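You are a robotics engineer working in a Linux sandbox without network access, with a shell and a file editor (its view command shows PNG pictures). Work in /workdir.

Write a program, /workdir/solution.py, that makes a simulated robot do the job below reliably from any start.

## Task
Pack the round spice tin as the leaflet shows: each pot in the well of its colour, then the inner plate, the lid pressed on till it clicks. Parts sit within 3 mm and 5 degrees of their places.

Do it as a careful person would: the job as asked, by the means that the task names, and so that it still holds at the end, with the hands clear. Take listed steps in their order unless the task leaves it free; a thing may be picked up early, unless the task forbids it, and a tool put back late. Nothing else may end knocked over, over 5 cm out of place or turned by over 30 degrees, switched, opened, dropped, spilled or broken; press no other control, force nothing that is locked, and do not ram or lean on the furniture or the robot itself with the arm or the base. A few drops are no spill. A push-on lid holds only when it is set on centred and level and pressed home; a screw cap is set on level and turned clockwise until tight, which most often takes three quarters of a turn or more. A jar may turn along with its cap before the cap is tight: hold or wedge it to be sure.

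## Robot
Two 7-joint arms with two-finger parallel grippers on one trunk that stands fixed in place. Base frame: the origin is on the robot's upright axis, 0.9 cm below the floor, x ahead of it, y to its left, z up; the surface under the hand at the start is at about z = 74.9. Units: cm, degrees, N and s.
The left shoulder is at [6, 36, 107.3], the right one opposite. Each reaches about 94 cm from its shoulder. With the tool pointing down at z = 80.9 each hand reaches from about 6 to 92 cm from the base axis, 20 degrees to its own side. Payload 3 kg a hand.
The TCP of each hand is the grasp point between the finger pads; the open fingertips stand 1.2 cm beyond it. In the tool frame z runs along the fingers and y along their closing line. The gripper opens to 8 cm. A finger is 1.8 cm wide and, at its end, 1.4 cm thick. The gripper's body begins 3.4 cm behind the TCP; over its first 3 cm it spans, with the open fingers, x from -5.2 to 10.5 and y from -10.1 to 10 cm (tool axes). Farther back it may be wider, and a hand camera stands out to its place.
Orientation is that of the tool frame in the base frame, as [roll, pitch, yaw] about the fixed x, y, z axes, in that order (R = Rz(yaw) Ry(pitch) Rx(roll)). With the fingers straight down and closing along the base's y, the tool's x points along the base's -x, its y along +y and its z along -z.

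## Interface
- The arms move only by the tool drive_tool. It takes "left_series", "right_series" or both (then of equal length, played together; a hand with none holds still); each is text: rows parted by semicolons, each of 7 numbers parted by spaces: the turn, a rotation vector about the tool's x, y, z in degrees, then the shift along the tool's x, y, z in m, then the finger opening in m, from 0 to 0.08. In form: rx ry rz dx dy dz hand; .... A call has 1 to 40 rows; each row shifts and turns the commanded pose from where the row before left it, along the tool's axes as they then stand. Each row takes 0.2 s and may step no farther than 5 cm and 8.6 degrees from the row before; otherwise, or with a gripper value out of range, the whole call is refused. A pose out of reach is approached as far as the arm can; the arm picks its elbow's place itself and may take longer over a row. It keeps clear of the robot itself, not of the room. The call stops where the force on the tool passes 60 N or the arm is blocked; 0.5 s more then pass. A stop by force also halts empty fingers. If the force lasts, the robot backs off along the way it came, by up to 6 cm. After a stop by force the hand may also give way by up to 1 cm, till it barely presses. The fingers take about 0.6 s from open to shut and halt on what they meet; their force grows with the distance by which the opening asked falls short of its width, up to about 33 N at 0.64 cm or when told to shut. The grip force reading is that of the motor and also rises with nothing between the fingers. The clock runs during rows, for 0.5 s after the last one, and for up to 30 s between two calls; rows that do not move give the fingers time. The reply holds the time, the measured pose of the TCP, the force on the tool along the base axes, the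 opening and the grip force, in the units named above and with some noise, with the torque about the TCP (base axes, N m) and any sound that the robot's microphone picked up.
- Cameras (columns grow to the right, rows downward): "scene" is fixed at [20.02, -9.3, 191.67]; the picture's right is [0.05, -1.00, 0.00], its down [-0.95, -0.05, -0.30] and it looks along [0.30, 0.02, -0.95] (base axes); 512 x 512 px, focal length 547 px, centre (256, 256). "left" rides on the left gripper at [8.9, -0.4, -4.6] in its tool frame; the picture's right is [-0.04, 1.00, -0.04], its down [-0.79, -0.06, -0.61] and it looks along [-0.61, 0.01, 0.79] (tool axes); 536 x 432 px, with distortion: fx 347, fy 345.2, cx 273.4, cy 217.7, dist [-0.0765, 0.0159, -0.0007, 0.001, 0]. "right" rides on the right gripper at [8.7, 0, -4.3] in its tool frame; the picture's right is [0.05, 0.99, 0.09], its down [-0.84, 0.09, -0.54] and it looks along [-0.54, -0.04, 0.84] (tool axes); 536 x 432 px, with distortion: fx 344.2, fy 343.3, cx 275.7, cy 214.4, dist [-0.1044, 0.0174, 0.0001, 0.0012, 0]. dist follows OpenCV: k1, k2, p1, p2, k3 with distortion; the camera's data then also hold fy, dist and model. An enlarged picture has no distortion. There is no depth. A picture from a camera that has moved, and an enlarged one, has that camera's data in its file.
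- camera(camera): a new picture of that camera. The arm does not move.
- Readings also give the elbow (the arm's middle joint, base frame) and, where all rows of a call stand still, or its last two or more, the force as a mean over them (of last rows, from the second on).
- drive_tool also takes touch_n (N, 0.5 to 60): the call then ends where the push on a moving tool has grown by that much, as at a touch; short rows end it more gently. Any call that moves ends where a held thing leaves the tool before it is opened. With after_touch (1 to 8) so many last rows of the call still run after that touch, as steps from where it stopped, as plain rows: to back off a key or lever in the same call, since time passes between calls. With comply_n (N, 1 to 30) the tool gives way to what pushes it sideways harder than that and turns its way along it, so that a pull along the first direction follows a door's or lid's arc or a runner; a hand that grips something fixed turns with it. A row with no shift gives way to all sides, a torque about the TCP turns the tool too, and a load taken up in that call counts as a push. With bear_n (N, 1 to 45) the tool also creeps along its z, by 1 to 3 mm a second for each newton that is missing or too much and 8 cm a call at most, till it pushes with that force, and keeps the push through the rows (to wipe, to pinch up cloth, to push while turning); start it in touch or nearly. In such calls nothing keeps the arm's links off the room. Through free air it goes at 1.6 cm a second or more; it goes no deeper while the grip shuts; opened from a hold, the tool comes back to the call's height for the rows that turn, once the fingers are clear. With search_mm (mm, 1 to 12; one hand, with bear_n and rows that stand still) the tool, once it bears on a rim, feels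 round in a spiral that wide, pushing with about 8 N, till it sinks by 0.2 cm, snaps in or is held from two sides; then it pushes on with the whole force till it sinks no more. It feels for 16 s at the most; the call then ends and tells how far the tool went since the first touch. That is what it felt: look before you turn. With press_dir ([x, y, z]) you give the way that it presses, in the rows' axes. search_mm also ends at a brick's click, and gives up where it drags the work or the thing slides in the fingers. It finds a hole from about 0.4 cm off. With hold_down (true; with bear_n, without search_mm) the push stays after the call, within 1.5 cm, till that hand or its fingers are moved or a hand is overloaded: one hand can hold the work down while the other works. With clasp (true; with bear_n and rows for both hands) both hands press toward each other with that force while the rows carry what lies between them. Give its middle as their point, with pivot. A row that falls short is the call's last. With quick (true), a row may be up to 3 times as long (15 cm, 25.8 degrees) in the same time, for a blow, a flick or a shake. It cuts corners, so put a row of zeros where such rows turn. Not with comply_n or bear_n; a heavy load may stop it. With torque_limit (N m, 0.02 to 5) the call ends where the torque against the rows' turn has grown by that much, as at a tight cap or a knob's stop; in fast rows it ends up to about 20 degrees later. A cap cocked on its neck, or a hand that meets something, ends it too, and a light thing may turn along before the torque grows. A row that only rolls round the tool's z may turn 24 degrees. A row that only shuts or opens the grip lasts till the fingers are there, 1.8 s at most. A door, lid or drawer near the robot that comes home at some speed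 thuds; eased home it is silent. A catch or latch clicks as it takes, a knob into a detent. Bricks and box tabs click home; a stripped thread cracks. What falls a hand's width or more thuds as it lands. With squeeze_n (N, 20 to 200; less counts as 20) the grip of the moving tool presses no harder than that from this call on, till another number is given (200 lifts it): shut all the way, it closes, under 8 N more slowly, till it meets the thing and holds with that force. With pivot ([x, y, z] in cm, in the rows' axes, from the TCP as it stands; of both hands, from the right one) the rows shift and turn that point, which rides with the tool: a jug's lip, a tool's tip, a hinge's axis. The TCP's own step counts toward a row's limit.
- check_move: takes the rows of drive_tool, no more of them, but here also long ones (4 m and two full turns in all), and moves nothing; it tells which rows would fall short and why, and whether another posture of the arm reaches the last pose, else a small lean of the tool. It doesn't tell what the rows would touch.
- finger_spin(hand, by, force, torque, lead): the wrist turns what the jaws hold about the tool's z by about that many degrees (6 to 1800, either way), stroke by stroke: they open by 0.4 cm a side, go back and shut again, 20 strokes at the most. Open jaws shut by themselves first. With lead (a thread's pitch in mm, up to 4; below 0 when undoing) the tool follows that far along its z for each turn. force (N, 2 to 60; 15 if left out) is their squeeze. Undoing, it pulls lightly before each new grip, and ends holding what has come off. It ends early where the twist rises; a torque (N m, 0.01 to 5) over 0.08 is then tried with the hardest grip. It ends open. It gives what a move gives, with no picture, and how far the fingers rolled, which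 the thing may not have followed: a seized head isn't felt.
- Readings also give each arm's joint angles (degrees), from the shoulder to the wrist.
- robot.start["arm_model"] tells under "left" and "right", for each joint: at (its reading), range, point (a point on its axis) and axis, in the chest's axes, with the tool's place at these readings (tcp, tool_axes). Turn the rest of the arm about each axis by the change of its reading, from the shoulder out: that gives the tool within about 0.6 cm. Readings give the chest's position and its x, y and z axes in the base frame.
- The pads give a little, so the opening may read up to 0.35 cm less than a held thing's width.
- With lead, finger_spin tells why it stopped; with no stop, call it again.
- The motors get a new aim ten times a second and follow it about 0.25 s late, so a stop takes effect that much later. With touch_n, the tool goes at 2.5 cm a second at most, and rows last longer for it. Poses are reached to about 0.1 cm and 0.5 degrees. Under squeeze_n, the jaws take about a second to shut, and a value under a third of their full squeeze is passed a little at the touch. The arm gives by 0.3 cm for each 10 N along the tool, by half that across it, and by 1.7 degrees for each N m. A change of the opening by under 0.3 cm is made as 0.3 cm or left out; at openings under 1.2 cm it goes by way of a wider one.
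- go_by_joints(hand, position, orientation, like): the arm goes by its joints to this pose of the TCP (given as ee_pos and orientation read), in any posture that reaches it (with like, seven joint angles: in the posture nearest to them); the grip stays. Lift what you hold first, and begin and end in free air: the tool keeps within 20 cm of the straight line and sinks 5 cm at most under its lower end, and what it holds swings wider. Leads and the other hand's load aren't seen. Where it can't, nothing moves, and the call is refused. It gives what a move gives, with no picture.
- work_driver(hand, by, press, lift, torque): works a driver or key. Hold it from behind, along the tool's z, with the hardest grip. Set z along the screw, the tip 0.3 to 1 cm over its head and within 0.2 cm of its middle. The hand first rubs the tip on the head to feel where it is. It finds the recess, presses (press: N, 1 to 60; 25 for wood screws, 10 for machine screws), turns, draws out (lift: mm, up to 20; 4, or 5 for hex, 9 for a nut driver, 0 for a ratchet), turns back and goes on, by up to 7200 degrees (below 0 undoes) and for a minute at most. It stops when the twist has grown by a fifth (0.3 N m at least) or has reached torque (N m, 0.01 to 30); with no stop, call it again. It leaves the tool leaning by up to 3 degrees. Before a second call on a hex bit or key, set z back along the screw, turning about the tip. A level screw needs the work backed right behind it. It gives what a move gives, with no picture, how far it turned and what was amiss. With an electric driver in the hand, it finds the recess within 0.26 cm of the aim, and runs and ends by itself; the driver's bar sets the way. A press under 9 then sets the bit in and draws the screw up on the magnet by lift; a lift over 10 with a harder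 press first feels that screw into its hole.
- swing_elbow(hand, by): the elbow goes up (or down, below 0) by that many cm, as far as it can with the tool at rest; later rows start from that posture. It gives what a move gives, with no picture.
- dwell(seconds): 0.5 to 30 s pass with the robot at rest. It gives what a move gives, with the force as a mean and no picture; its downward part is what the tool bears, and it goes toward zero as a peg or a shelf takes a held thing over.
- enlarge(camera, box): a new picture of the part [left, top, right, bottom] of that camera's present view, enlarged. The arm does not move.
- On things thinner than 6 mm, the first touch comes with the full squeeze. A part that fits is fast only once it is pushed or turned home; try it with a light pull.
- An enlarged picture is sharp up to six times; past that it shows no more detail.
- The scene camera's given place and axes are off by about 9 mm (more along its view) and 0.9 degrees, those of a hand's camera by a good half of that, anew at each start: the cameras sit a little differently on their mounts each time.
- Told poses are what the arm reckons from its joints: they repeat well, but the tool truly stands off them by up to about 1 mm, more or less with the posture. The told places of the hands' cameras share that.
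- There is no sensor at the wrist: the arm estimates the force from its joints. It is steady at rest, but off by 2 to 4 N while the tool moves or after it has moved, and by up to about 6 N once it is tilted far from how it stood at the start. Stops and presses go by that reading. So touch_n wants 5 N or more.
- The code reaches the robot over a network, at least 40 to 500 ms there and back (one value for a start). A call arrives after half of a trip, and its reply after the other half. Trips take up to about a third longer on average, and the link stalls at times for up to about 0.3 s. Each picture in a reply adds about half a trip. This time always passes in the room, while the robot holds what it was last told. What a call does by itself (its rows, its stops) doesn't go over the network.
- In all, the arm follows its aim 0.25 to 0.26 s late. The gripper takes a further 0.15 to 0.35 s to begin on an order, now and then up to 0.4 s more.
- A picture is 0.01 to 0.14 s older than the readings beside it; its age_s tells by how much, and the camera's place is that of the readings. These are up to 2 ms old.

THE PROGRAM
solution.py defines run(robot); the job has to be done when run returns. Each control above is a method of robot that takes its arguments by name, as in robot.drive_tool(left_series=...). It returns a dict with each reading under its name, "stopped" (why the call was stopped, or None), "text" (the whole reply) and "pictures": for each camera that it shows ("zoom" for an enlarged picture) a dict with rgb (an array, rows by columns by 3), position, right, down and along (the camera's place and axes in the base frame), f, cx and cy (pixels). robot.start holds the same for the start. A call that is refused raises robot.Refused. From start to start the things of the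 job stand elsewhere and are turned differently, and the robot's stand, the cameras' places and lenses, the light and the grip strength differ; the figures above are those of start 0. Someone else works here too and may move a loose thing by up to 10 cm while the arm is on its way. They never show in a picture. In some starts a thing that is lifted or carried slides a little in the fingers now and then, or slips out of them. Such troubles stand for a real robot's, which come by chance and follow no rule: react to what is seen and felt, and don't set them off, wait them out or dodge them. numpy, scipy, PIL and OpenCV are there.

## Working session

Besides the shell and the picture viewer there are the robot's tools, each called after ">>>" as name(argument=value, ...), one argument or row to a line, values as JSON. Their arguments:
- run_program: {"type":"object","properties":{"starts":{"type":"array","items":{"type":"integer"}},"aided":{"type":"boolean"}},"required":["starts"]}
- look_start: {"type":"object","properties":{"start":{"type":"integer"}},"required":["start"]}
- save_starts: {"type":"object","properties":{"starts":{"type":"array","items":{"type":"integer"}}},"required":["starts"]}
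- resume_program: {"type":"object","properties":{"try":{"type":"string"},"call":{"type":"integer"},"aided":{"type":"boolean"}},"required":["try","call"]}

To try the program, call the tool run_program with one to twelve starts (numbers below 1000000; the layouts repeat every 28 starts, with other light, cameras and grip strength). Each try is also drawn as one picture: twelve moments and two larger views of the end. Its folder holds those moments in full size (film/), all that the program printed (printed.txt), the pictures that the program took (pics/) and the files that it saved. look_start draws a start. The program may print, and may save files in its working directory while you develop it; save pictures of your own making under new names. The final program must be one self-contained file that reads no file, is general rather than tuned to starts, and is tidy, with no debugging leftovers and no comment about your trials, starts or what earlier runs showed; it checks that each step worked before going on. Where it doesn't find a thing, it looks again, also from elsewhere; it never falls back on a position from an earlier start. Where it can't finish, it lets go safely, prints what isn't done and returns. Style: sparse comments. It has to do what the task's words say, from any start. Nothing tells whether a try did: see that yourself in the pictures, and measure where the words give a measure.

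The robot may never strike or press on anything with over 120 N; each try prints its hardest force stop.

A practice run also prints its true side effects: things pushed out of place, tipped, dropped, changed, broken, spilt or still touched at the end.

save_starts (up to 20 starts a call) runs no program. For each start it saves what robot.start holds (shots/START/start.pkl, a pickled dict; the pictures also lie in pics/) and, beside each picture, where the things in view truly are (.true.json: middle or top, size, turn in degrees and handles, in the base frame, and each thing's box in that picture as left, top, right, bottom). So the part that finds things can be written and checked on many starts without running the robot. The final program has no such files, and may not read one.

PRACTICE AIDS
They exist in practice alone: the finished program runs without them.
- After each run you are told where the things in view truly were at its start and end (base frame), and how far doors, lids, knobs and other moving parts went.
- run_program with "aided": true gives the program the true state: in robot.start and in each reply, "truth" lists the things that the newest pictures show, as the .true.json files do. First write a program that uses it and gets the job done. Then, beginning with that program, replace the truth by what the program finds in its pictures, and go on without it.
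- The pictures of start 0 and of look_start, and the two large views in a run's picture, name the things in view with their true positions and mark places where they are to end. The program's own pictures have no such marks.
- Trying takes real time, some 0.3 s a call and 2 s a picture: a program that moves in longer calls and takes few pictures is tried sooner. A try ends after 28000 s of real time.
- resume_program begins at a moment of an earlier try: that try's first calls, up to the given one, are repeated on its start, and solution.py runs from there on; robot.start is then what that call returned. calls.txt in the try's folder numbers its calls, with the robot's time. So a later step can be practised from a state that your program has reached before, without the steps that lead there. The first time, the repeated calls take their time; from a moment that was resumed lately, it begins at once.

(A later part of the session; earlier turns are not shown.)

View /workdir/tmp/m0.png

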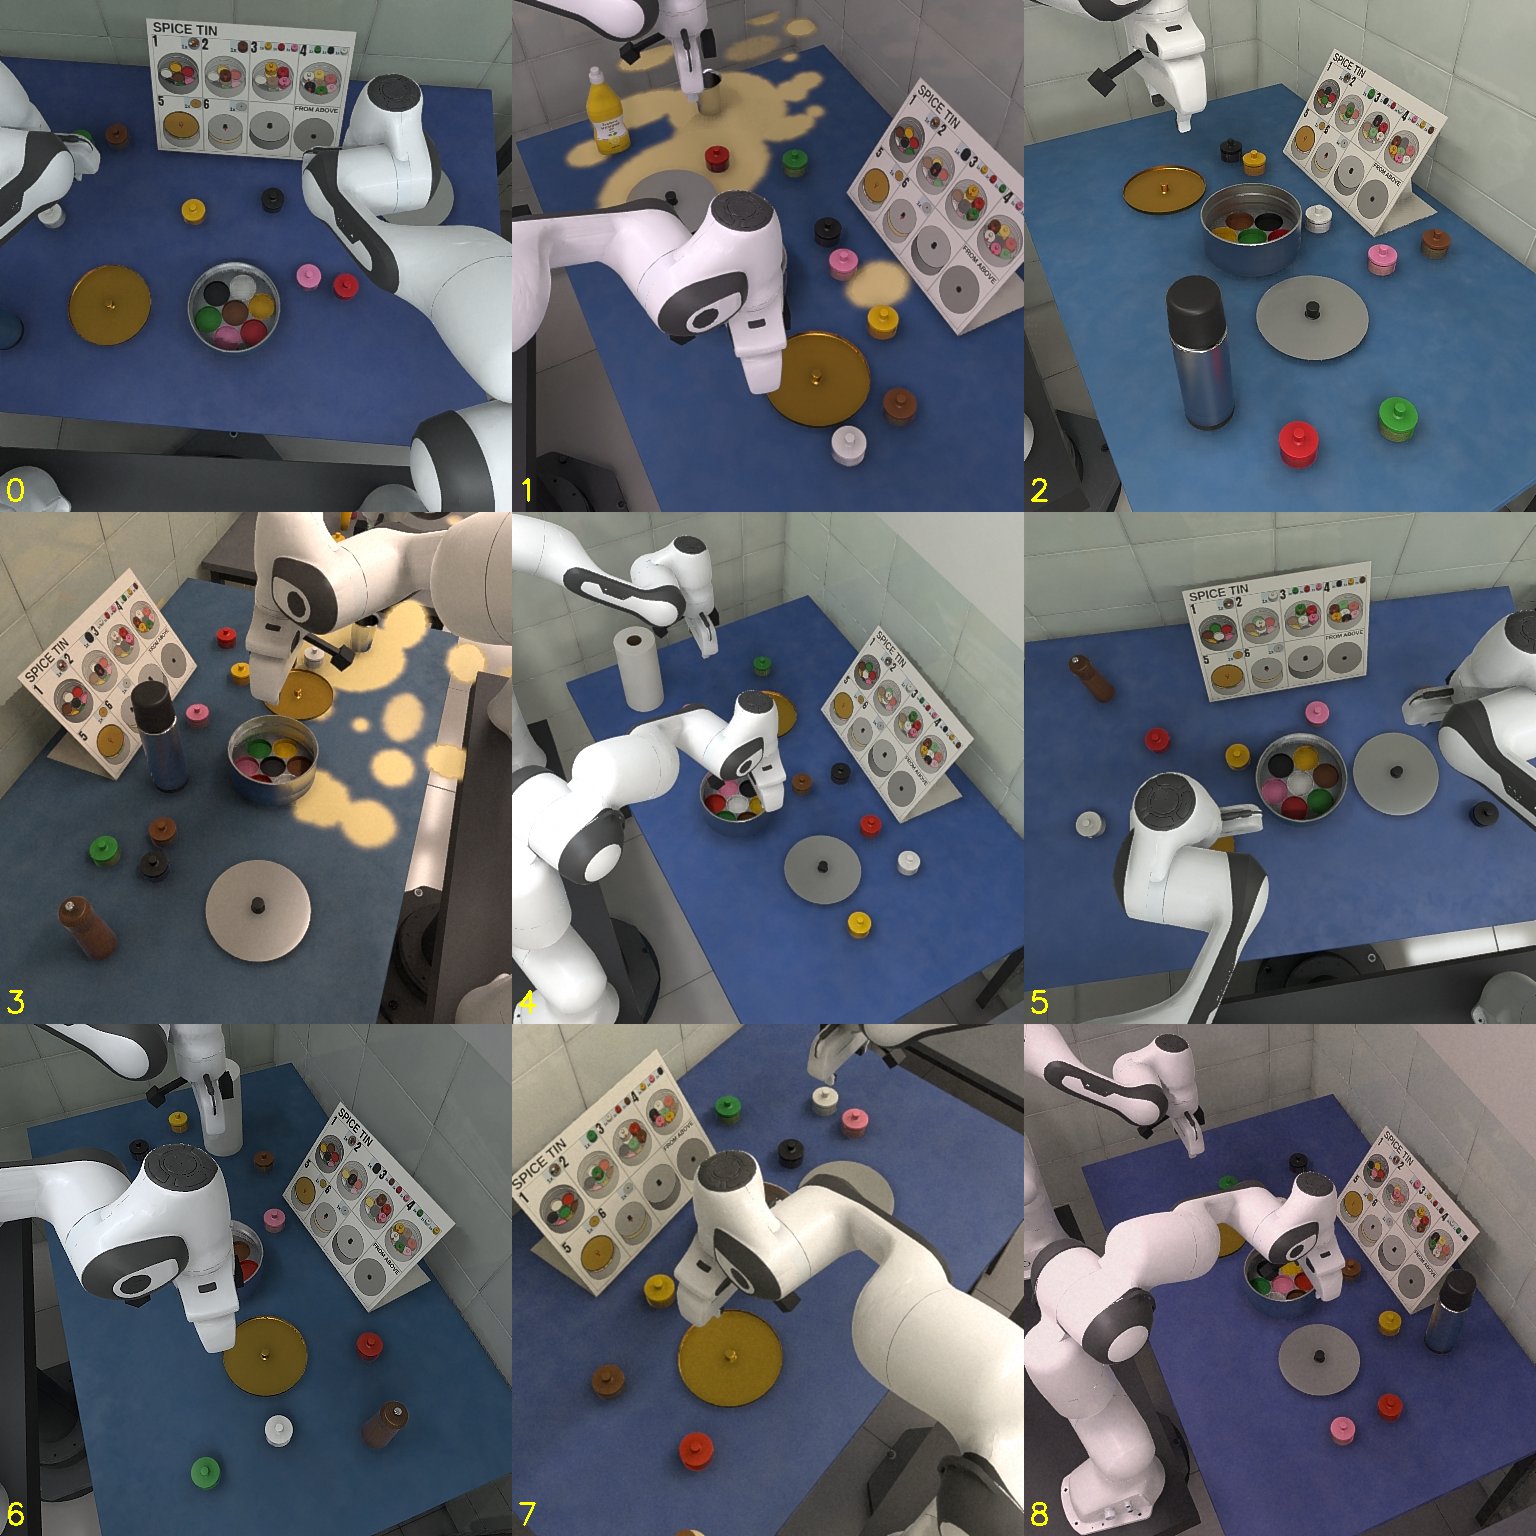

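View /workdir/tmp/m9.png

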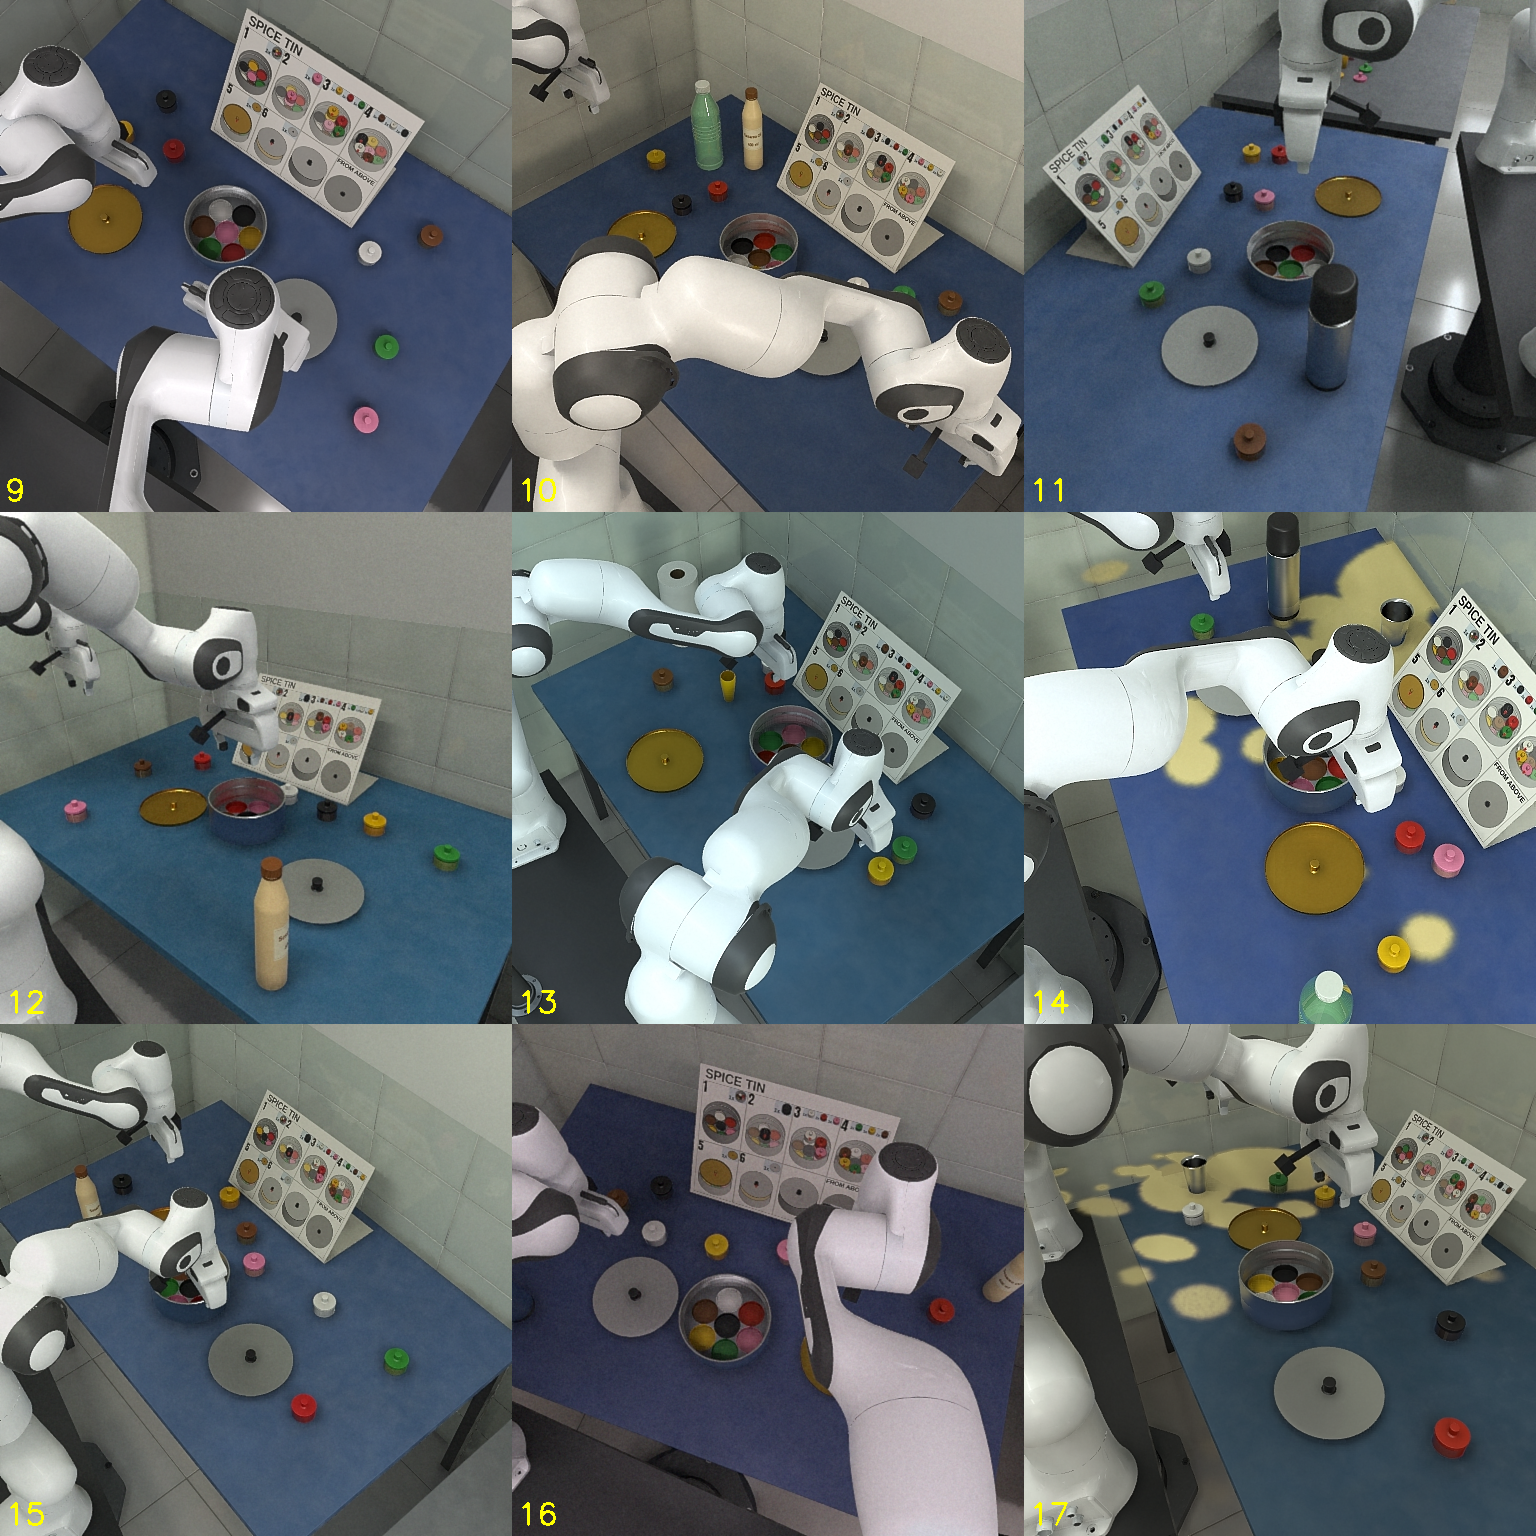

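View /workdir/tmp/m18.png

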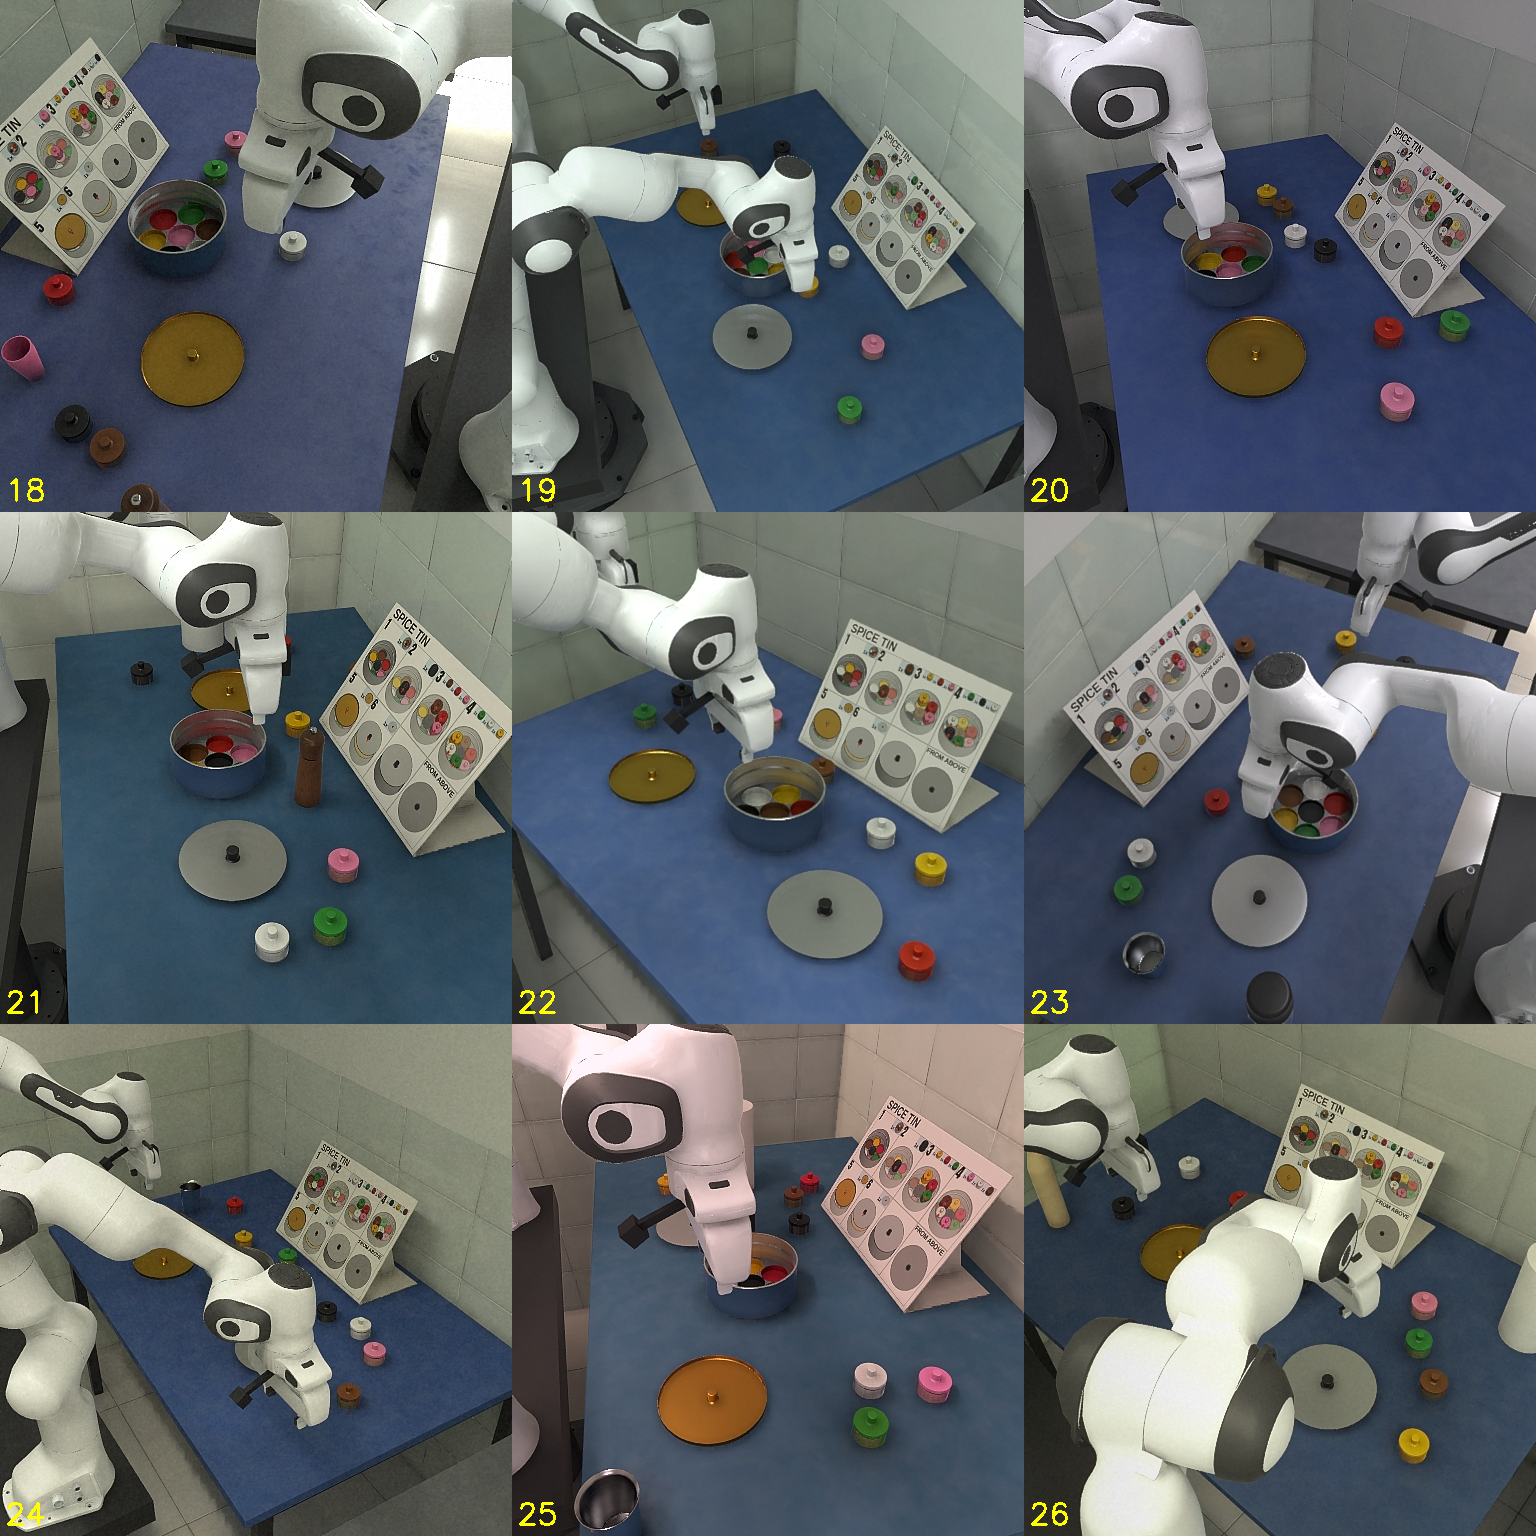

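```bash
cd /workdir; cat > base.py <<'E'
import numpy as np, cv2, pickle
from scipy.spatial.transform import Rotation as Rot

def pose(r,h):
    return np.array(r[h+'_ee_pos'],float), Rot.from_euler('xyz',r[h+'_orientation'],degrees=True).as_matrix()
def down(yaw=0,pitch=0):
    return Rot.from_euler('z',yaw,degrees=True).as_matrix()@np.diag([-1.,1,-1])@Rot.from_euler('y',pitch,degrees=True).as_matrix()
def project(pic,P):
    P=np.asarray(P,float)-pic['position']
    z=P@pic['along'];x=P@pic['right']/z;y=P@pic['down']/z
    if 'dist' in pic:
        k1,k2,p1,p2,k3=pic['dist'];r2=x*x+y*y;g=1+k1*r2+k2*r2*r2+k3*r2**3
        x,y=x*g+2*p1*x*y+p2*(r2+2*x*x),y*g+p1*(r2+2*y*y)+2*p2*x*y
    return np.stack([pic['cx']+pic['f']*x,pic['cy']+pic.get('fy',pic['f'])*y],-1)
class B:
    def __init__(s,robot):
        s.robot=robot;s.r=robot.start;s.op={h:s.r[h+'_opening'] for h in('left','right')};s.n=0
    def move(s,h,p,R=None,op=None,step=4.5,still=1,**kw):
        p0,R0=pose(s.r,h)
        if R is None:R=R0
        if op is not None:s.op[h]=op
        p=np.array(p,float)
        rv=Rot.from_matrix(R0.T@R).as_rotvec()
        n=int(max(1,np.ceil(np.linalg.norm(p-p0)/step),np.ceil(np.degrees(np.linalg.norm(rv))/8)))
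        rows=[];Rc=R0
        for i in range(n):
            d=Rc.T@(p-p0)/n/100
            rows.append([*np.degrees(rv/n),*d,min(.08,s.op[h]/100)]);Rc=Rc@Rot.from_rotvec(rv/n).as_matrix()
        rows+=[[0]*6+[min(.08,s.op[h]/100)]]*still
        s.r=s.robot.drive_tool(**{h+'_series':';'.join(' '.join('%.6f'%v for v in r) for r in rows)},**kw)
        q,Q=pose(s.r,h)
        print(h,'to',np.round(p,2),'err',np.round(q-p,2),np.round(np.degrees(Rot.from_matrix(R.T@Q).as_rotvec()),2),'F',s.r[h+'_force'],'op',s.r[h+'_opening'],s.r[h+'_grip_force'],s.r['stopped'],'t',s.r['time'],list(s.r['pictures']))
        return s.r
    def save(s,r,name):
        pickle.dump(r,open(name+'.pkl','wb'))
    def zoom(s,cam,pic,P,half,name):
        u=project(pic,P);d=np.dot(np.array(P)-pic['position'],pic['along']);w=half*pic['f']/d
        H,W=pic['rgb'].shape[:2]
        box=[max(0,int(u[0]-w)),max(0,int(u[1]-w)),min(W,int(u[0]+w)),min(H,int(u[1]+w))]
        try:
            r=s.robot.enlarge(camera=cam,box=box)
        except s.robot.Refused as e:
            print('refused',e);return
        s.save(r,name);print(name,box,{a:(b if a!='rgb' else b.shape) for a,b in r['pictures']['zoom'].items()})
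        return r
E
cat base.py > solution.py; cat >> solution.py <<'E'
def run(robot):
    b=B(robot)
    T={t['name']:t for t in robot.start['truth']['things']} if isinstance(robot.start['truth'],dict) and 'things' in robot.start['truth'] else None
    print(robot.start['truth'])
    sc=robot.start['pictures']['scene']
    b.zoom('scene',sc,[92,-4,88],24,'leaf')
    r=b.move('left',[55,-3,105],down(0,37))
    print(r['text'])
    r=robot.camera(camera='left');b.save(r,'tin_top');print(r['text'])
    b.zoom('left',r['pictures']['left'],[45.2,-3,78],12,'tin_topz')
    r=b.move('left',[65,-3,100],down(0,-15))
    r=robot.camera(camera='left');b.save(r,'leafh')
    r=b.move('left',[60,7.5,90],down(0,0))
    r=b.move('left',[63,7.5,84],down(0,-15))
    r=robot.camera(camera='left');b.save(r,'pot')
    b.zoom('left',r['pictures']['left'],[67.6,7.5,77.3],4,'potz')
    r=b.move('left',[63,7.5,95],down(0,0))
    r=b.move('left',[44,24,90],down(0,0))
    r=robot.camera(camera='left');b.save(r,'plate')
    b.zoom('left',r['pictures']['left'],[46.1,23.9,75.8],3,'platez')
    r=b.move('right',[70,-41.8,88],down(0,-10))
    r=robot.camera(camera='right');b.save(r,'lid')
    b.zoom('right',r['pictures']['right'],[75.1,-41.8,76.3],3,'lidz')
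    print(robot.check_move(right_series='0 0 0 -0.3 0 0 0.08')['text'])
    print(robot.check_move(right_series='0 0 0 -0.1 0 0 0.08'))
E
```

```text
(no output)
```

>>> run_program(
  starts=[0],
  aided=true,
)

```text
start 0: the program ran to its end; ended at 17 s after 19 calls; force stops 0; side effects: none; picture: runs/003_start0/film.png
truly, at the start (base frame, cm): round spice tin middle [45.2, -3.0, 78.9], turned 166.0 degrees; ajwain pot middle [85.9, 26.9, 77.3], turned 169.0 degrees; rock salt pot middle [53.6, -18.2, 77.3], turned -69.0 degrees; chilli pot middle [51.8, -26.1, 77.3], turned -144.0 degrees; turmeric pot middle [67.6, 7.5, 77.3], turned -164.0 degrees; salt pot middle [65.5, 39.1, 77.3], turned 150.0 degrees; mustard pot middle [71.3, -9.9, 77.3], turned 161.0 degrees; fennel pot middle [84.0, 35.1, 77.3], turned 171.0 degrees; brass inner plate middle [46.1, 23.9, 75.8], turned 89.0 degrees; spice tin lid middle [75.1, -41.8, 76.3], turned 4.0 degrees; vacuum flask middle [39.2, 45.1, 88.1], turned 44.0 degrees; leaflet middle [92.5, -3.8, 88.1], turned -92.0 degrees
truly, at the end (base frame, cm): round spice tin middle [45.2, -3.0, 78.9], turned 166.0 degrees; ajwain pot middle [85.9, 26.9, 77.3], turned 169.0 degrees; rock salt pot middle [53.6, -18.2, 77.3], turned -69.0 degrees; chilli pot middle [51.8, -26.1, 77.3], turned -144.0 degrees; turmeric pot middle [67.6, 7.5, 77.3], turned -164.0 degrees; salt pot middle [65.5, 39.1, 77.3], turned 150.0 degrees; mustard pot middle [71.3, -9.9, 77.3], turned 161.0 degrees; fennel pot middle [84.0, 35.1, 77.3], turned 171.0 degrees; brass inner plate middle [46.1, 23.9, 75.8], turned 89.0 degrees; spice tin lid middle [75.1, -41.8, 76.3], turned 4.0 degrees; leaflet middle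 [92.5, -3.8, 88.1], turned -92.0 degrees
[35.12, 23.45, 94.52]), 'right': array([0.0402, 0.9982, 0.0443]), 'down': array([ 0.7924, -0.0589,  0.6072]), 'along': array([ 0.6087,  0.0106, -0.7933]), 'f': 1534.1, 'cx': 267.7, 'cy': 410.0, 'age_s': 0.025, 'rgb': (434, 536, 3)}
right to [ 70.  -41.8  88. ] err [ 0.02 -0.04  0.  ] [-0.07 -0.1   0.2 ] F [0.4, -1.1, -1.1] op 8.0 0.0 None t 15.6 []
lidz [239, 179, 340, 281] {'position': array([ 60.56, -41.83,  90.56]), 'right': array([-0.0335,  0.9954, -0.09  ]), 'down': array([0.73  , 0.0859, 0.6781]), 'along': array([ 0.6826, -0.0429, -0.7295]), 'f': 1452.1, 'cx': 209.2, 'cy': 150.2, 'age_s': 0.047, 'rgb': (434, 536, 3)}
right hand would fall short: row 1 (row 1: the arm is stretched; short by 9.8 cm and 0.0 degrees; no clear posture reaches the last pose from here)
{'stopped': None, 'text': 'every row is in reach', 'every row is in reach': '', 'truth': [{'name': 'round spice tin', 'centre': [45.2, -3.0, 78.9], 'size': [18.5, 18.5, 8.0], 'yaw': 166.0, 'tilt': 0, 'foot_top_z': [74.9, 82.9]}, {'name': 'ajwain pot', 'centre': [85.9, 26.9, 77.3], 'size': [5.2, 5.2, 4.9], 'yaw': 169.0, 'tilt': 0, 'foot_top_z': [74.9, 79.8]}, {'name': 'rock salt pot', 'centre': [53.6, -18.2, 77.3], 'size': [5.2, 5.2, 4.9], 'yaw': -69.0, 'tilt': 0, 'foot_top_z': [74.9, 79.8]}, {'name': 'chilli pot', 'centre': [51.8, -26.1, 77.3], 'size': [5.2, 5.2, 4.9], 'yaw': -144.0, 'tilt': 0, 'foot_top_z': [74.9, 79.8]}, {'name': 'turmeric pot', 'centre': [67.6, 7.5, 77.3], 'size': [5.2, 5.2, 4.9], 'yaw': -164.0, 'tilt': 0, 'foot_top_z': [74.9, 79.8]}, {'name': 'salt pot', 'centre': [65.5, 39.1, 77.3], 'size': [5.2, 5.2, 4.9], 'yaw': 150.0, 'tilt': 0, 'foot_top_z': [74.9, 79.8]}, {'name': 'mustard pot', 'centre': [71.3, -9.9, 77.3], 'size': [5.2, 5.2, 4.9], 'yaw':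 161.0, 'tilt': 0, 'foot_top_z': [74.9, 79.8]}, {'name': 'fennel pot', 'centre': [84.0, 35.1, 77.3], 'size': [5.2, 5.2, 4.9], 'yaw': 171.0, 'tilt': 0, 'foot_top_z': [74.9, 79.8]}, {'name': 'brass inner plate', 'centre': [46.1, 23.9, 75.8], 'size': [17.6, 17.6, 1.9], 'yaw': 89.0, 'tilt': 0, 'foot_top_z': [74.9, 76.8]}, {'name': 'spice tin lid', 'centre': [75.1, -41.8, 76.3], 'size': [18.6, 18.6, 3.0], 'yaw': 4.0, 'tilt': 0, 'foot_top_z': [74.9, 77.8]}, {'name': 'vacuum flask', 'centre': [39.2, 45.1, 88.1], 'size': [7.6, 7.6, 26.5], 'yaw': 44.0, 'tilt': 0, 'foot_top_z': [74.9, 101.4]}, {'name': 'leaflet', 'centre': [92.5, -3.8, 88.1], 'size': [41.8, 19.2, 26.4], 'yaw': -92.0, 'tilt': 0, 'foot_top_z': [74.9, 101.3]}], 'pictures': {}}
```

```bash
cd /workdir; ls runs/003_start0 runs/003_start0/*/; cut -c1-260 runs/003_start0/printed.txt | head -70; cat runs/003_start0/calls.txt | cut -c1-100
```

```text
runs/003_start0:
calls.txt
film
film.png
leaf.pkl
leafh.pkl
lid.pkl
lidz.pkl
pics
plate.pkl
platez.pkl
pot.pkl
potz.pkl
printed.txt
solution.py
tin_top.pkl
tin_topz.pkl

runs/003_start0/film/:
00_0s.png
01_0s.png
02_6s.png
03_6s.png
04_6s.png
05_11s.png
06_11s.png
07_16s.png
08_16s.png
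09_16s.png
10_17s.png
11_17s.png

runs/003_start0/pics/:
000_left.json
000_left.png
000_right.json
000_right.png
000_scene.json
000_scene.png
001_zoom.json
001_zoom.png
003_left.json
003_left.png
004_zoom.json
004_zoom.png
007_left.json
007_left.png
010_left.json
010_left.png
011_zoom.json
011_zoom.png
015_left.json
015_left.png
016_zoom.json
016_zoom.png
018_right.json
018_right.png
019_zoom.json
019_zoom.png
[{'name': 'round spice tin', 'centre': [45.2, -3.0, 78.9], 'size': [18.5, 18.5, 8.0], 'yaw': 166.0, 'tilt': 0, 'foot_top_z': [74.9, 82.9]}, {'name': 'ajwain pot', 'centre': [85.9, 26.9, 77.3], 'size': [5.2, 5.2, 4.9], 'yaw': 169.0, 'tilt': 0, 'foot_top_z': [74
leaf [140, 0, 358, 194] {'position': array([ 20.02,  -9.3 , 191.67]), 'right': array([ 0.0538, -0.9986,  0.    ]), 'down': array([-0.9521, -0.0513, -0.3014]), 'along': array([ 0.301 ,  0.0162, -0.9535]), 'f': 1284.4, 'cx': 272.4, 'cy': 601.2, 'age_s': 0.041, '
left to [ 55.  -3. 105.] err [ 0.01  0.01 -0.01] [-0.08 -0.1  -0.16] F [0.3, -0.7, -2.6] op 8.0 0.0 None t 2.8 []
time: 2.8
left_ee_pos: [55.01, -2.99, 104.99]
left_orientation: [179.8, -36.9, -179.8]
left_force: [0.3, -0.7, -2.6]
left_ft_torque: [0.1, -0.09, 0.11]
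left_opening: 8.0
left_grip_force: 0.0
left_joint angles: [22.0, 38.8, 15.1, 66.0, 12.0, 106.4, 36.9]
left_elbow: [29.3, 24.29, 126.99]
right_ee_pos: [63.96, -24.44, 100.79]
right_orientation: [180.0, 0.0, -180.0]
right_force: [0.5, -0.7, -0.8]
right_ft_torque: [0.14, 0.07, -0.12]
right_opening: 8.0
right_grip_force: 0.1
right_joint angles: [6.6, 11.0, 4.9, 114.0, -1.1, 55.1, 12.1]
right_elbow: [19.89, -33.72, 136.7]
left joints allow a turn about the tool's z of: [270.0, -90.0]
chest position: [0.01, -0.0, 107.29]
chest axes: [[1.0, -0.0001, 0.0], [0.0001, 1.0, 0.0], [0.0, 0.0, 1.0]]
taken
tin_topz [155, 45, 387, 277] {'position': array([ 50.63,  -3.56, 113.94]), 'right': array([0.0531, 0.9985, 0.0142]), 'down': array([ 0.9985, -0.0533,  0.0118]), 'along': array([ 0.0126,  0.0136, -0.9998]), 'f': 630.7, 'cx': 272.8, 'cy': 324.1, 'age_s': 0.037, 
left to [ 65.  -3. 100.] err [ 0.02 -0.07  0.06] [ 0.17  0.1  -0.1 ] F [0.3, 0.6, 1.3] op 8.0 0.1 None t 5.6 []
left to [60.   7.5 90. ] err [ 0.02  0.09 -0.06] [0.1 0.1 0.1] F [1.0, -0.1, -0.7] op 8.0 0.0 None t 7.5 []
left to [63.   7.5 84. ] err [ 0.01 -0.04  0.03] [-0.4 -0.1 -0. ] F [0.6, 0.3, 1.1] op 8.0 0.0 None t 8.8 []
potz [200, 169, 367, 335] {'position': array([53.29,  6.84, 86.03]), 'right': array([0.0242, 0.998 , 0.058 ]), 'down': array([ 0.6052, -0.0608,  0.7937]), 'along': array([ 0.7956,  0.0159, -0.6056]), 'f': 891.3, 'cx': 241.6, 'cy': 126.4, 'age_s': 0.046, 'rgb':
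left to [63.   7.5 95. ] err [0.   0.05 0.  ] [0.5 0.  0.2] F [0.5, -0.3, 0.6] op 8.0 0.1 None t 10.8 []
left to [44. 24. 90.] err [-0.08  0.02 -0.02] [-0.   0.1  0.1] F [2.1, -0.3, -0.2] op 8.0 0.0 None t 12.9 []
platez [225, 126, 322, 223] {'position': array([35.12, 23.45, 94.52]), 'right': array([0.0402, 0.9982, 0.0443]), 'down': array([ 0.7924, -0.0589,  0.6072]), 'along': array([ 0.6087,  0.0106, -0.7933]), 'f': 1534.1, 'cx': 267.7, 'cy': 410.0, 'age_s': 0.025, 'rg
right to [ 70.  -41.8  88. ] err [ 0.02 -0.04  0.  ] [-0.07 -0.1   0.2 ] F [0.4, -1.1, -1.1] op 8.0 0.0 None t 15.6 []
lidz [239, 179, 340, 281] {'position': array([ 60.56, -41.83,  90.56]), 'right': array([-0.0335,  0.9954, -0.09  ]), 'down': array([0.73  , 0.0859, 0.6781]), 'along': array([ 0.6826, -0.0429, -0.7295]), 'f': 1452.1, 'cx': 209.2, 'cy': 150.2, 'age_s': 0.047, 'r
right hand would fall short: row 1 (row 1: the arm is stretched; short by 9.8 cm and 0.0 degrees; no clear posture reaches the last pose from here)
{'stopped': None, 'text': 'every row is in reach', 'every row is in reach': '', 'truth': [{'name': 'round spice tin', 'centre': [45.2, -3.0, 78.9], 'size': [18.5, 18.5, 8.0], 'yaw': 166.0, 'tilt': 0, 'foot_top_z': [74.9, 82.9]}, {'name': 'ajwain pot', 'centre'
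1 0.1 s enlarge
2 2.8 s drive_tool
3 3.0 s camera
4 3.3 s enlarge
5 5.6 s drive_tool
6 5.8 s camera
7 7.5 s drive_tool
8 8.8 s drive_tool
9 9.0 s camera
10 9.2 s enlarge
11 10.8 s drive_tool
12 12.9 s drive_tool
13 13.1 s camera
14 13.3 s enlarge
15 15.6 s drive_tool
16 15.8 s camera
17 16.0 s enlarge
18 16.3 s check_move
19 16.5 s check_move
```

View /workdir/runs/003_start0/film.png

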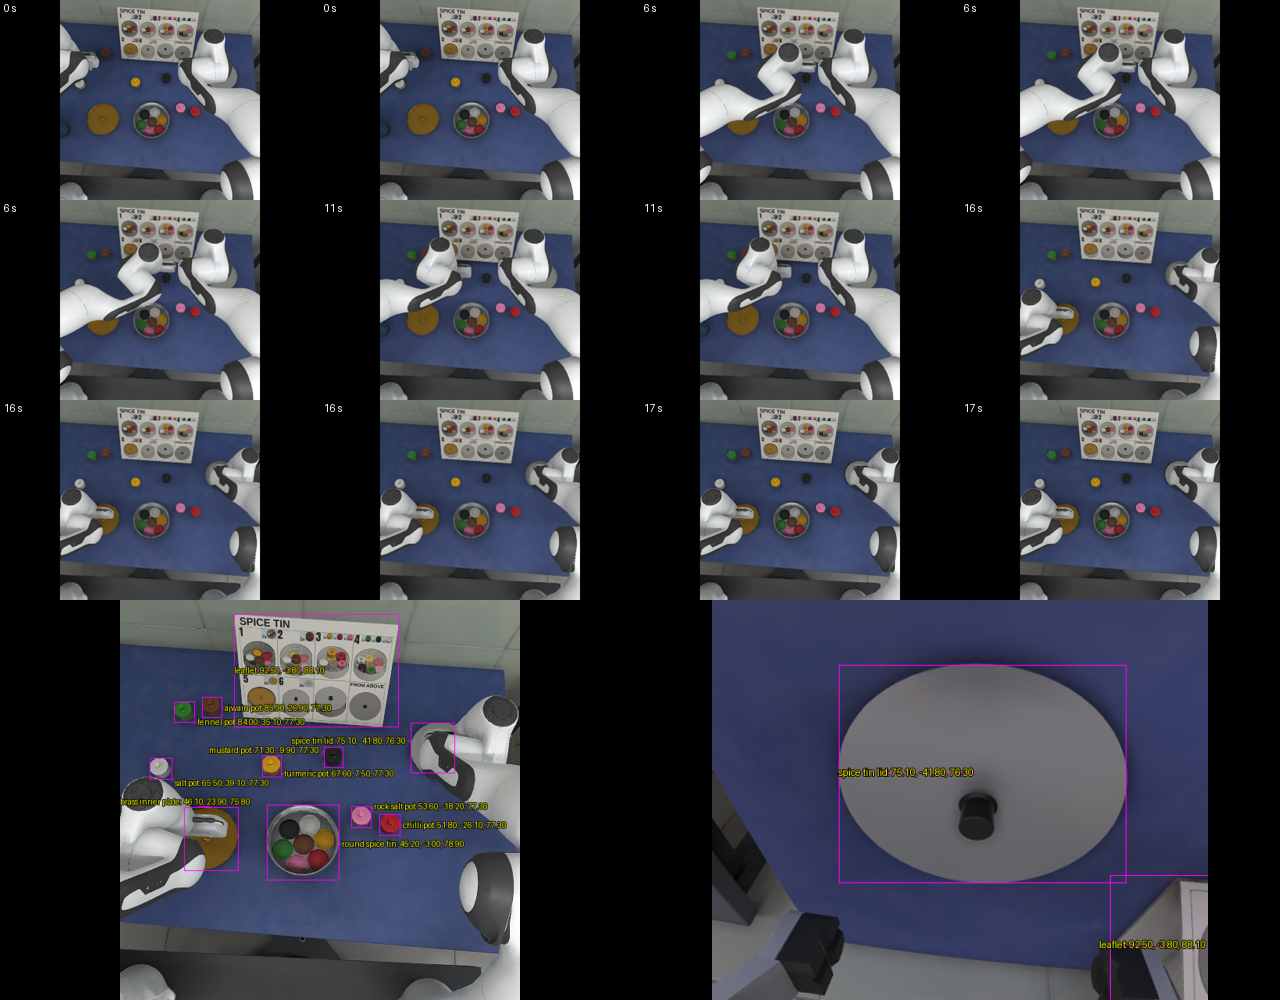

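```bash
cd /workdir; cat > tmp/grid.py <<'E'
import sys,cv2,numpy as np
def grid(ims,cols,out=None,w=536,h=434):
    o=[]
    for im in ims:
        s=min(w/im.shape[1],h/im.shape[0])
        if abs(s-1)>.01: im=cv2.resize(im,None,fx=s,fy=s,interpolation=cv2.INTER_AREA if s<1 else cv2.INTER_CUBIC)
        if im.ndim==2: im=cv2.cvtColor(im,cv2.COLOR_GRAY2BGR)
        c=np.zeros((h,w,3),np.uint8);im=im[:h,:w];c[:im.shape[0],:im.shape[1]]=im;o.append(c)
    while len(o)%cols:o.append(np.zeros((h,w,3),np.uint8))
    g=np.vstack([np.hstack(o[i:i+cols]) for i in range(0,len(o),cols)])
    if out:cv2.imwrite(out,g)
    return g
if __name__=='__main__':
    import os
    w=int(os.environ.get('W',536))
    grid([cv2.imread(f) for f in sys.argv[3:]],int(sys.argv[2]),sys.argv[1],w,int(w*434/536))
E
cd runs/003_start0/pics; python3 /workdir/tmp/grid.py /workdir/tmp/g.png 3 001_zoom.png 003_left.png 004_zoom.png 007_left.png 010_left.png 011_zoom.png 015_left.png 016_zoom.png 019_zoom.png
```

```text
(no output)
```

View /workdir/tmp/g.png

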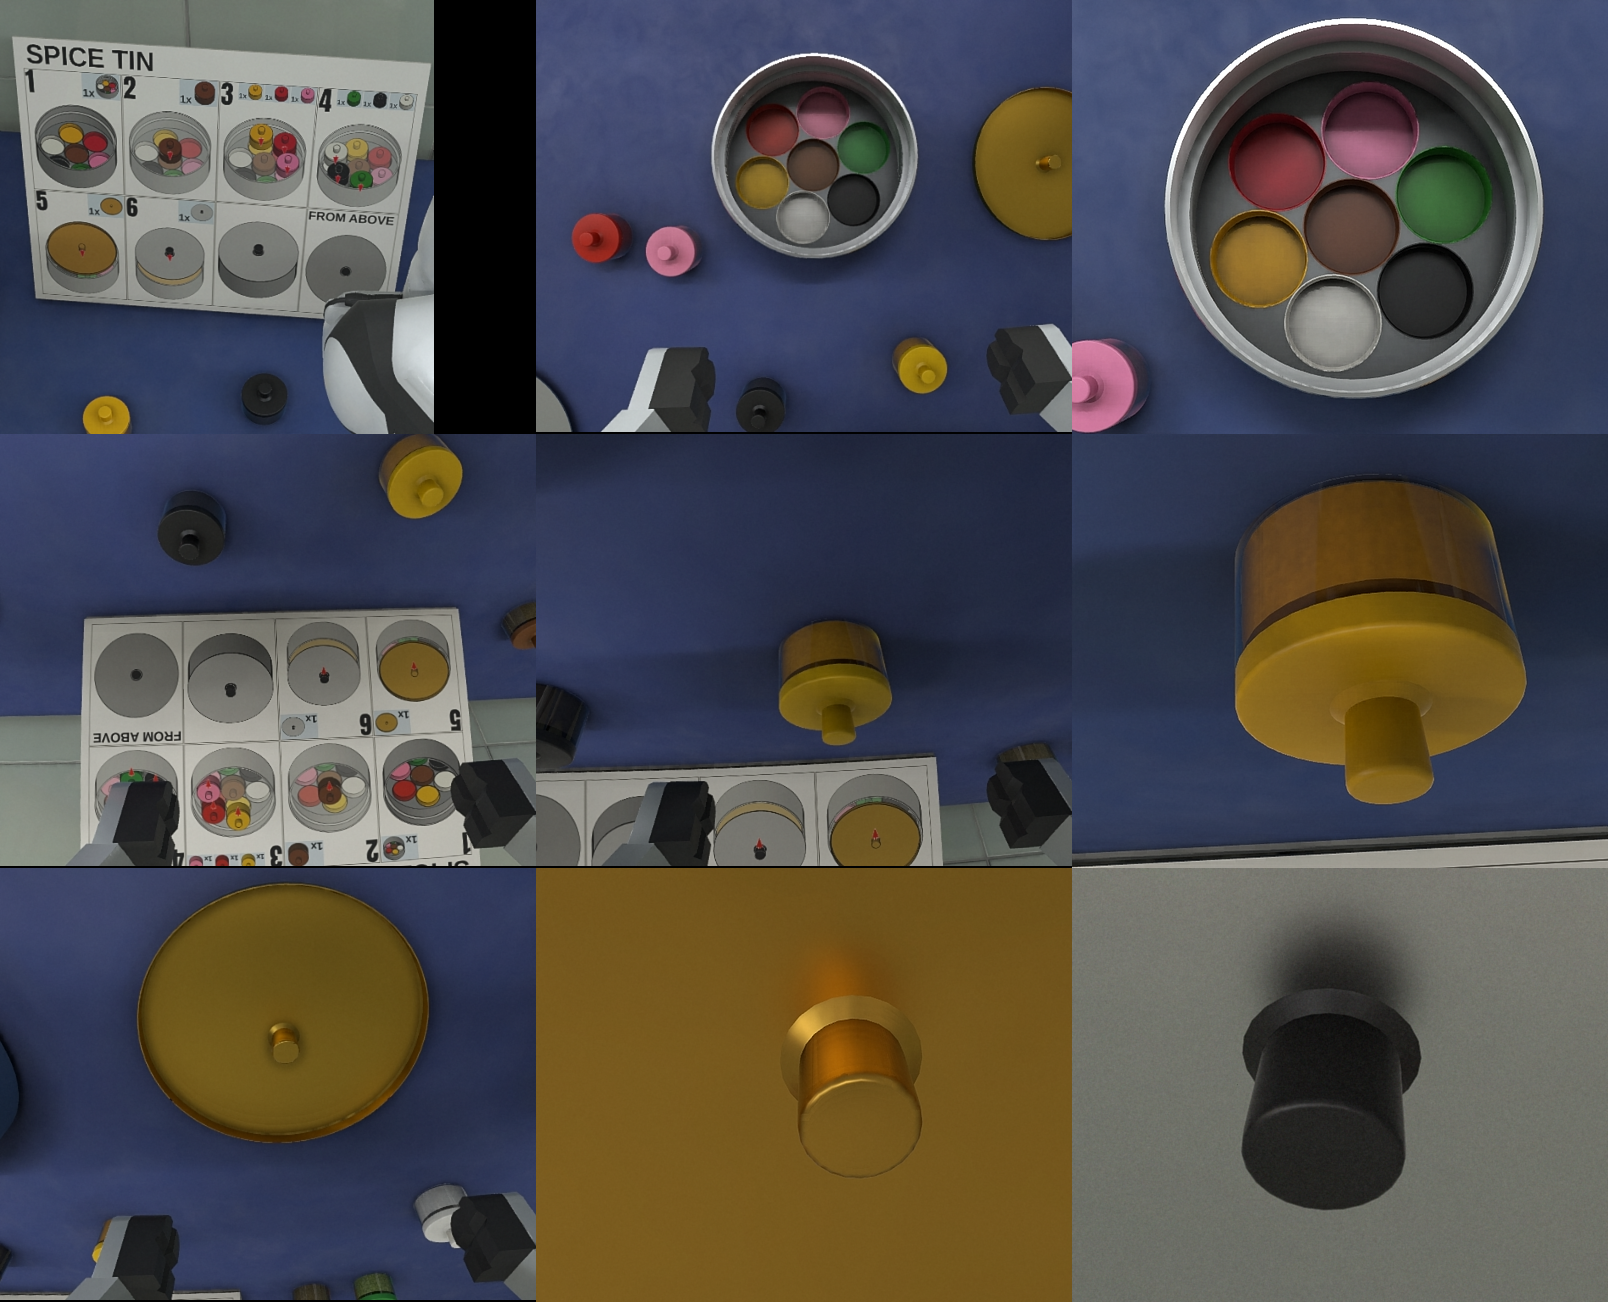

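```bash
cd /workdir; cat > tmp/kin.py <<'E'
import sys;sys.path.insert(0,'/workdir')
from base import *
d=pickle.load(open('/workdir/shots/0/start.pkl','rb'))
class Arm:
    def __init__(s,m,chest):
        s.at=np.radians(m['at']);s.lim=np.radians(m['range']);s.pt=np.array(m['point'])+chest;s.ax=np.array(m['axis']);s.ax/=np.linalg.norm(s.ax,axis=1)[:,None]
        s.tcp=np.array(m['tcp'])+chest;s.R=np.array(m['tool_axes']).T
    def fk(s,q):
        R=np.eye(3);t=np.zeros(3);P=[];A=[]
        for i in range(7):
            p=R@s.pt[i]+t;a=R@s.ax[i];P.append(p);A.append(a)
            M=cv2.Rodrigues(a*(q[i]-s.at[i]))[0];R=M@R;t=M@(t-p)+p
        return R@s.tcp+t,R@s.R,np.array(P),np.array(A)
    def ik(s,p,R,q):
        q=q.copy()
        for k in range(200):
            x,X,P,A=s.fk(q);e=np.r_[p-x,30*Rot.from_matrix(R@X.T).as_rotvec()]
            if np.linalg.norm(e)<.01:break
            J=np.r_[np.cross(A,x-P).T,30*A.T];e*=min(1,4/np.linalg.norm(e))
            q=np.clip(q+J.T@np.linalg.solve(J@J.T+np.eye(6),e),s.lim[:,0],s.lim[:,1])
        return q,np.linalg.norm(e)
if __name__=='__main__':
    a=Arm(d['arm_model']['left'],np.array(d['chest position']))
    for p,y,t in [([55,-3,105],0,37),([40,35,130],0,30),([40,35,135],30,20),([60,35,130],0,25),([66,35,125],0,30),([60,8,130],0,25),([40,8,130],0,30),([30,38,115],0,0),([35,36,120],0,0),([86,36,79],0,0),([94,36,78],0,-30)]:
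        q,e=a.ik(np.array(p,float),down(y,t),a.at);print(p,y,t,np.degrees(q).round(0),round(e,2),a.fk(q)[2][3].round())
E
python3 tmp/kin.py; python3 tmp/grid.py tmp/g.png 3 shots/1/pics/000_left.png shots/1/pics/000_right.png shots/3/pics/000_right.png shots/14/pics/000_left.png shots/17/pics/000_left.png shots/25/pics/000_left.png
```

```text
[55, -3, 105] 0 37 [ 22.  39.  15.  66.  12. 106.  37.] 0.0 [ 29.  24. 127.]
[40, 35, 130] 0 30 [  2. -16.  -1.  99.   1. 126.   2.] 0.0 [  5.  36. 140.]
[40, 35, 135] 30 20 [ -1. -21.  -3.  97.   9. 122.  30.] 0.0 [  3.  36. 140.]
[60, 35, 130] 0 25 [  1.  26.  -0.  45.   1. 134.   1.] 0.0 [ 27.  36. 132.]
[66, 35, 125] 0 30 [ -1.  18.   2.  72.   0. 119.   2.] 2.48 [ 24.  36. 135.]
[60, 8, 130] 0 25 [ -0.  35.  48.  46.  -9. 128.  45.] 4.0 [ 29.  30. 130.]
[40, 8, 130] 0 30 [ 16.  -2.  14.  86.  18. 121.  36.] 0.0 [ 12.  32. 139.]
[30, 38, 115] 0 0 [ -0. -61.  -3. 154.  -3.  86.  -1.] 0.0 [-18.  36. 130.]
[35, 36, 120] 0 0 [  2. -49.  -1. 142.  -1.  87.   1.] 0.0 [-13.  37. 134.]
[86, 36, 79] 0 0 [-0. 75.  0. 38. -0. 67.  0.] 0.0 [ 39.  36. 107.]
[94, 36, 78] 0 -30 [-0. 84.  1. 35. -1. 32.  0.] 0.0 [ 38.  36. 103.]
```

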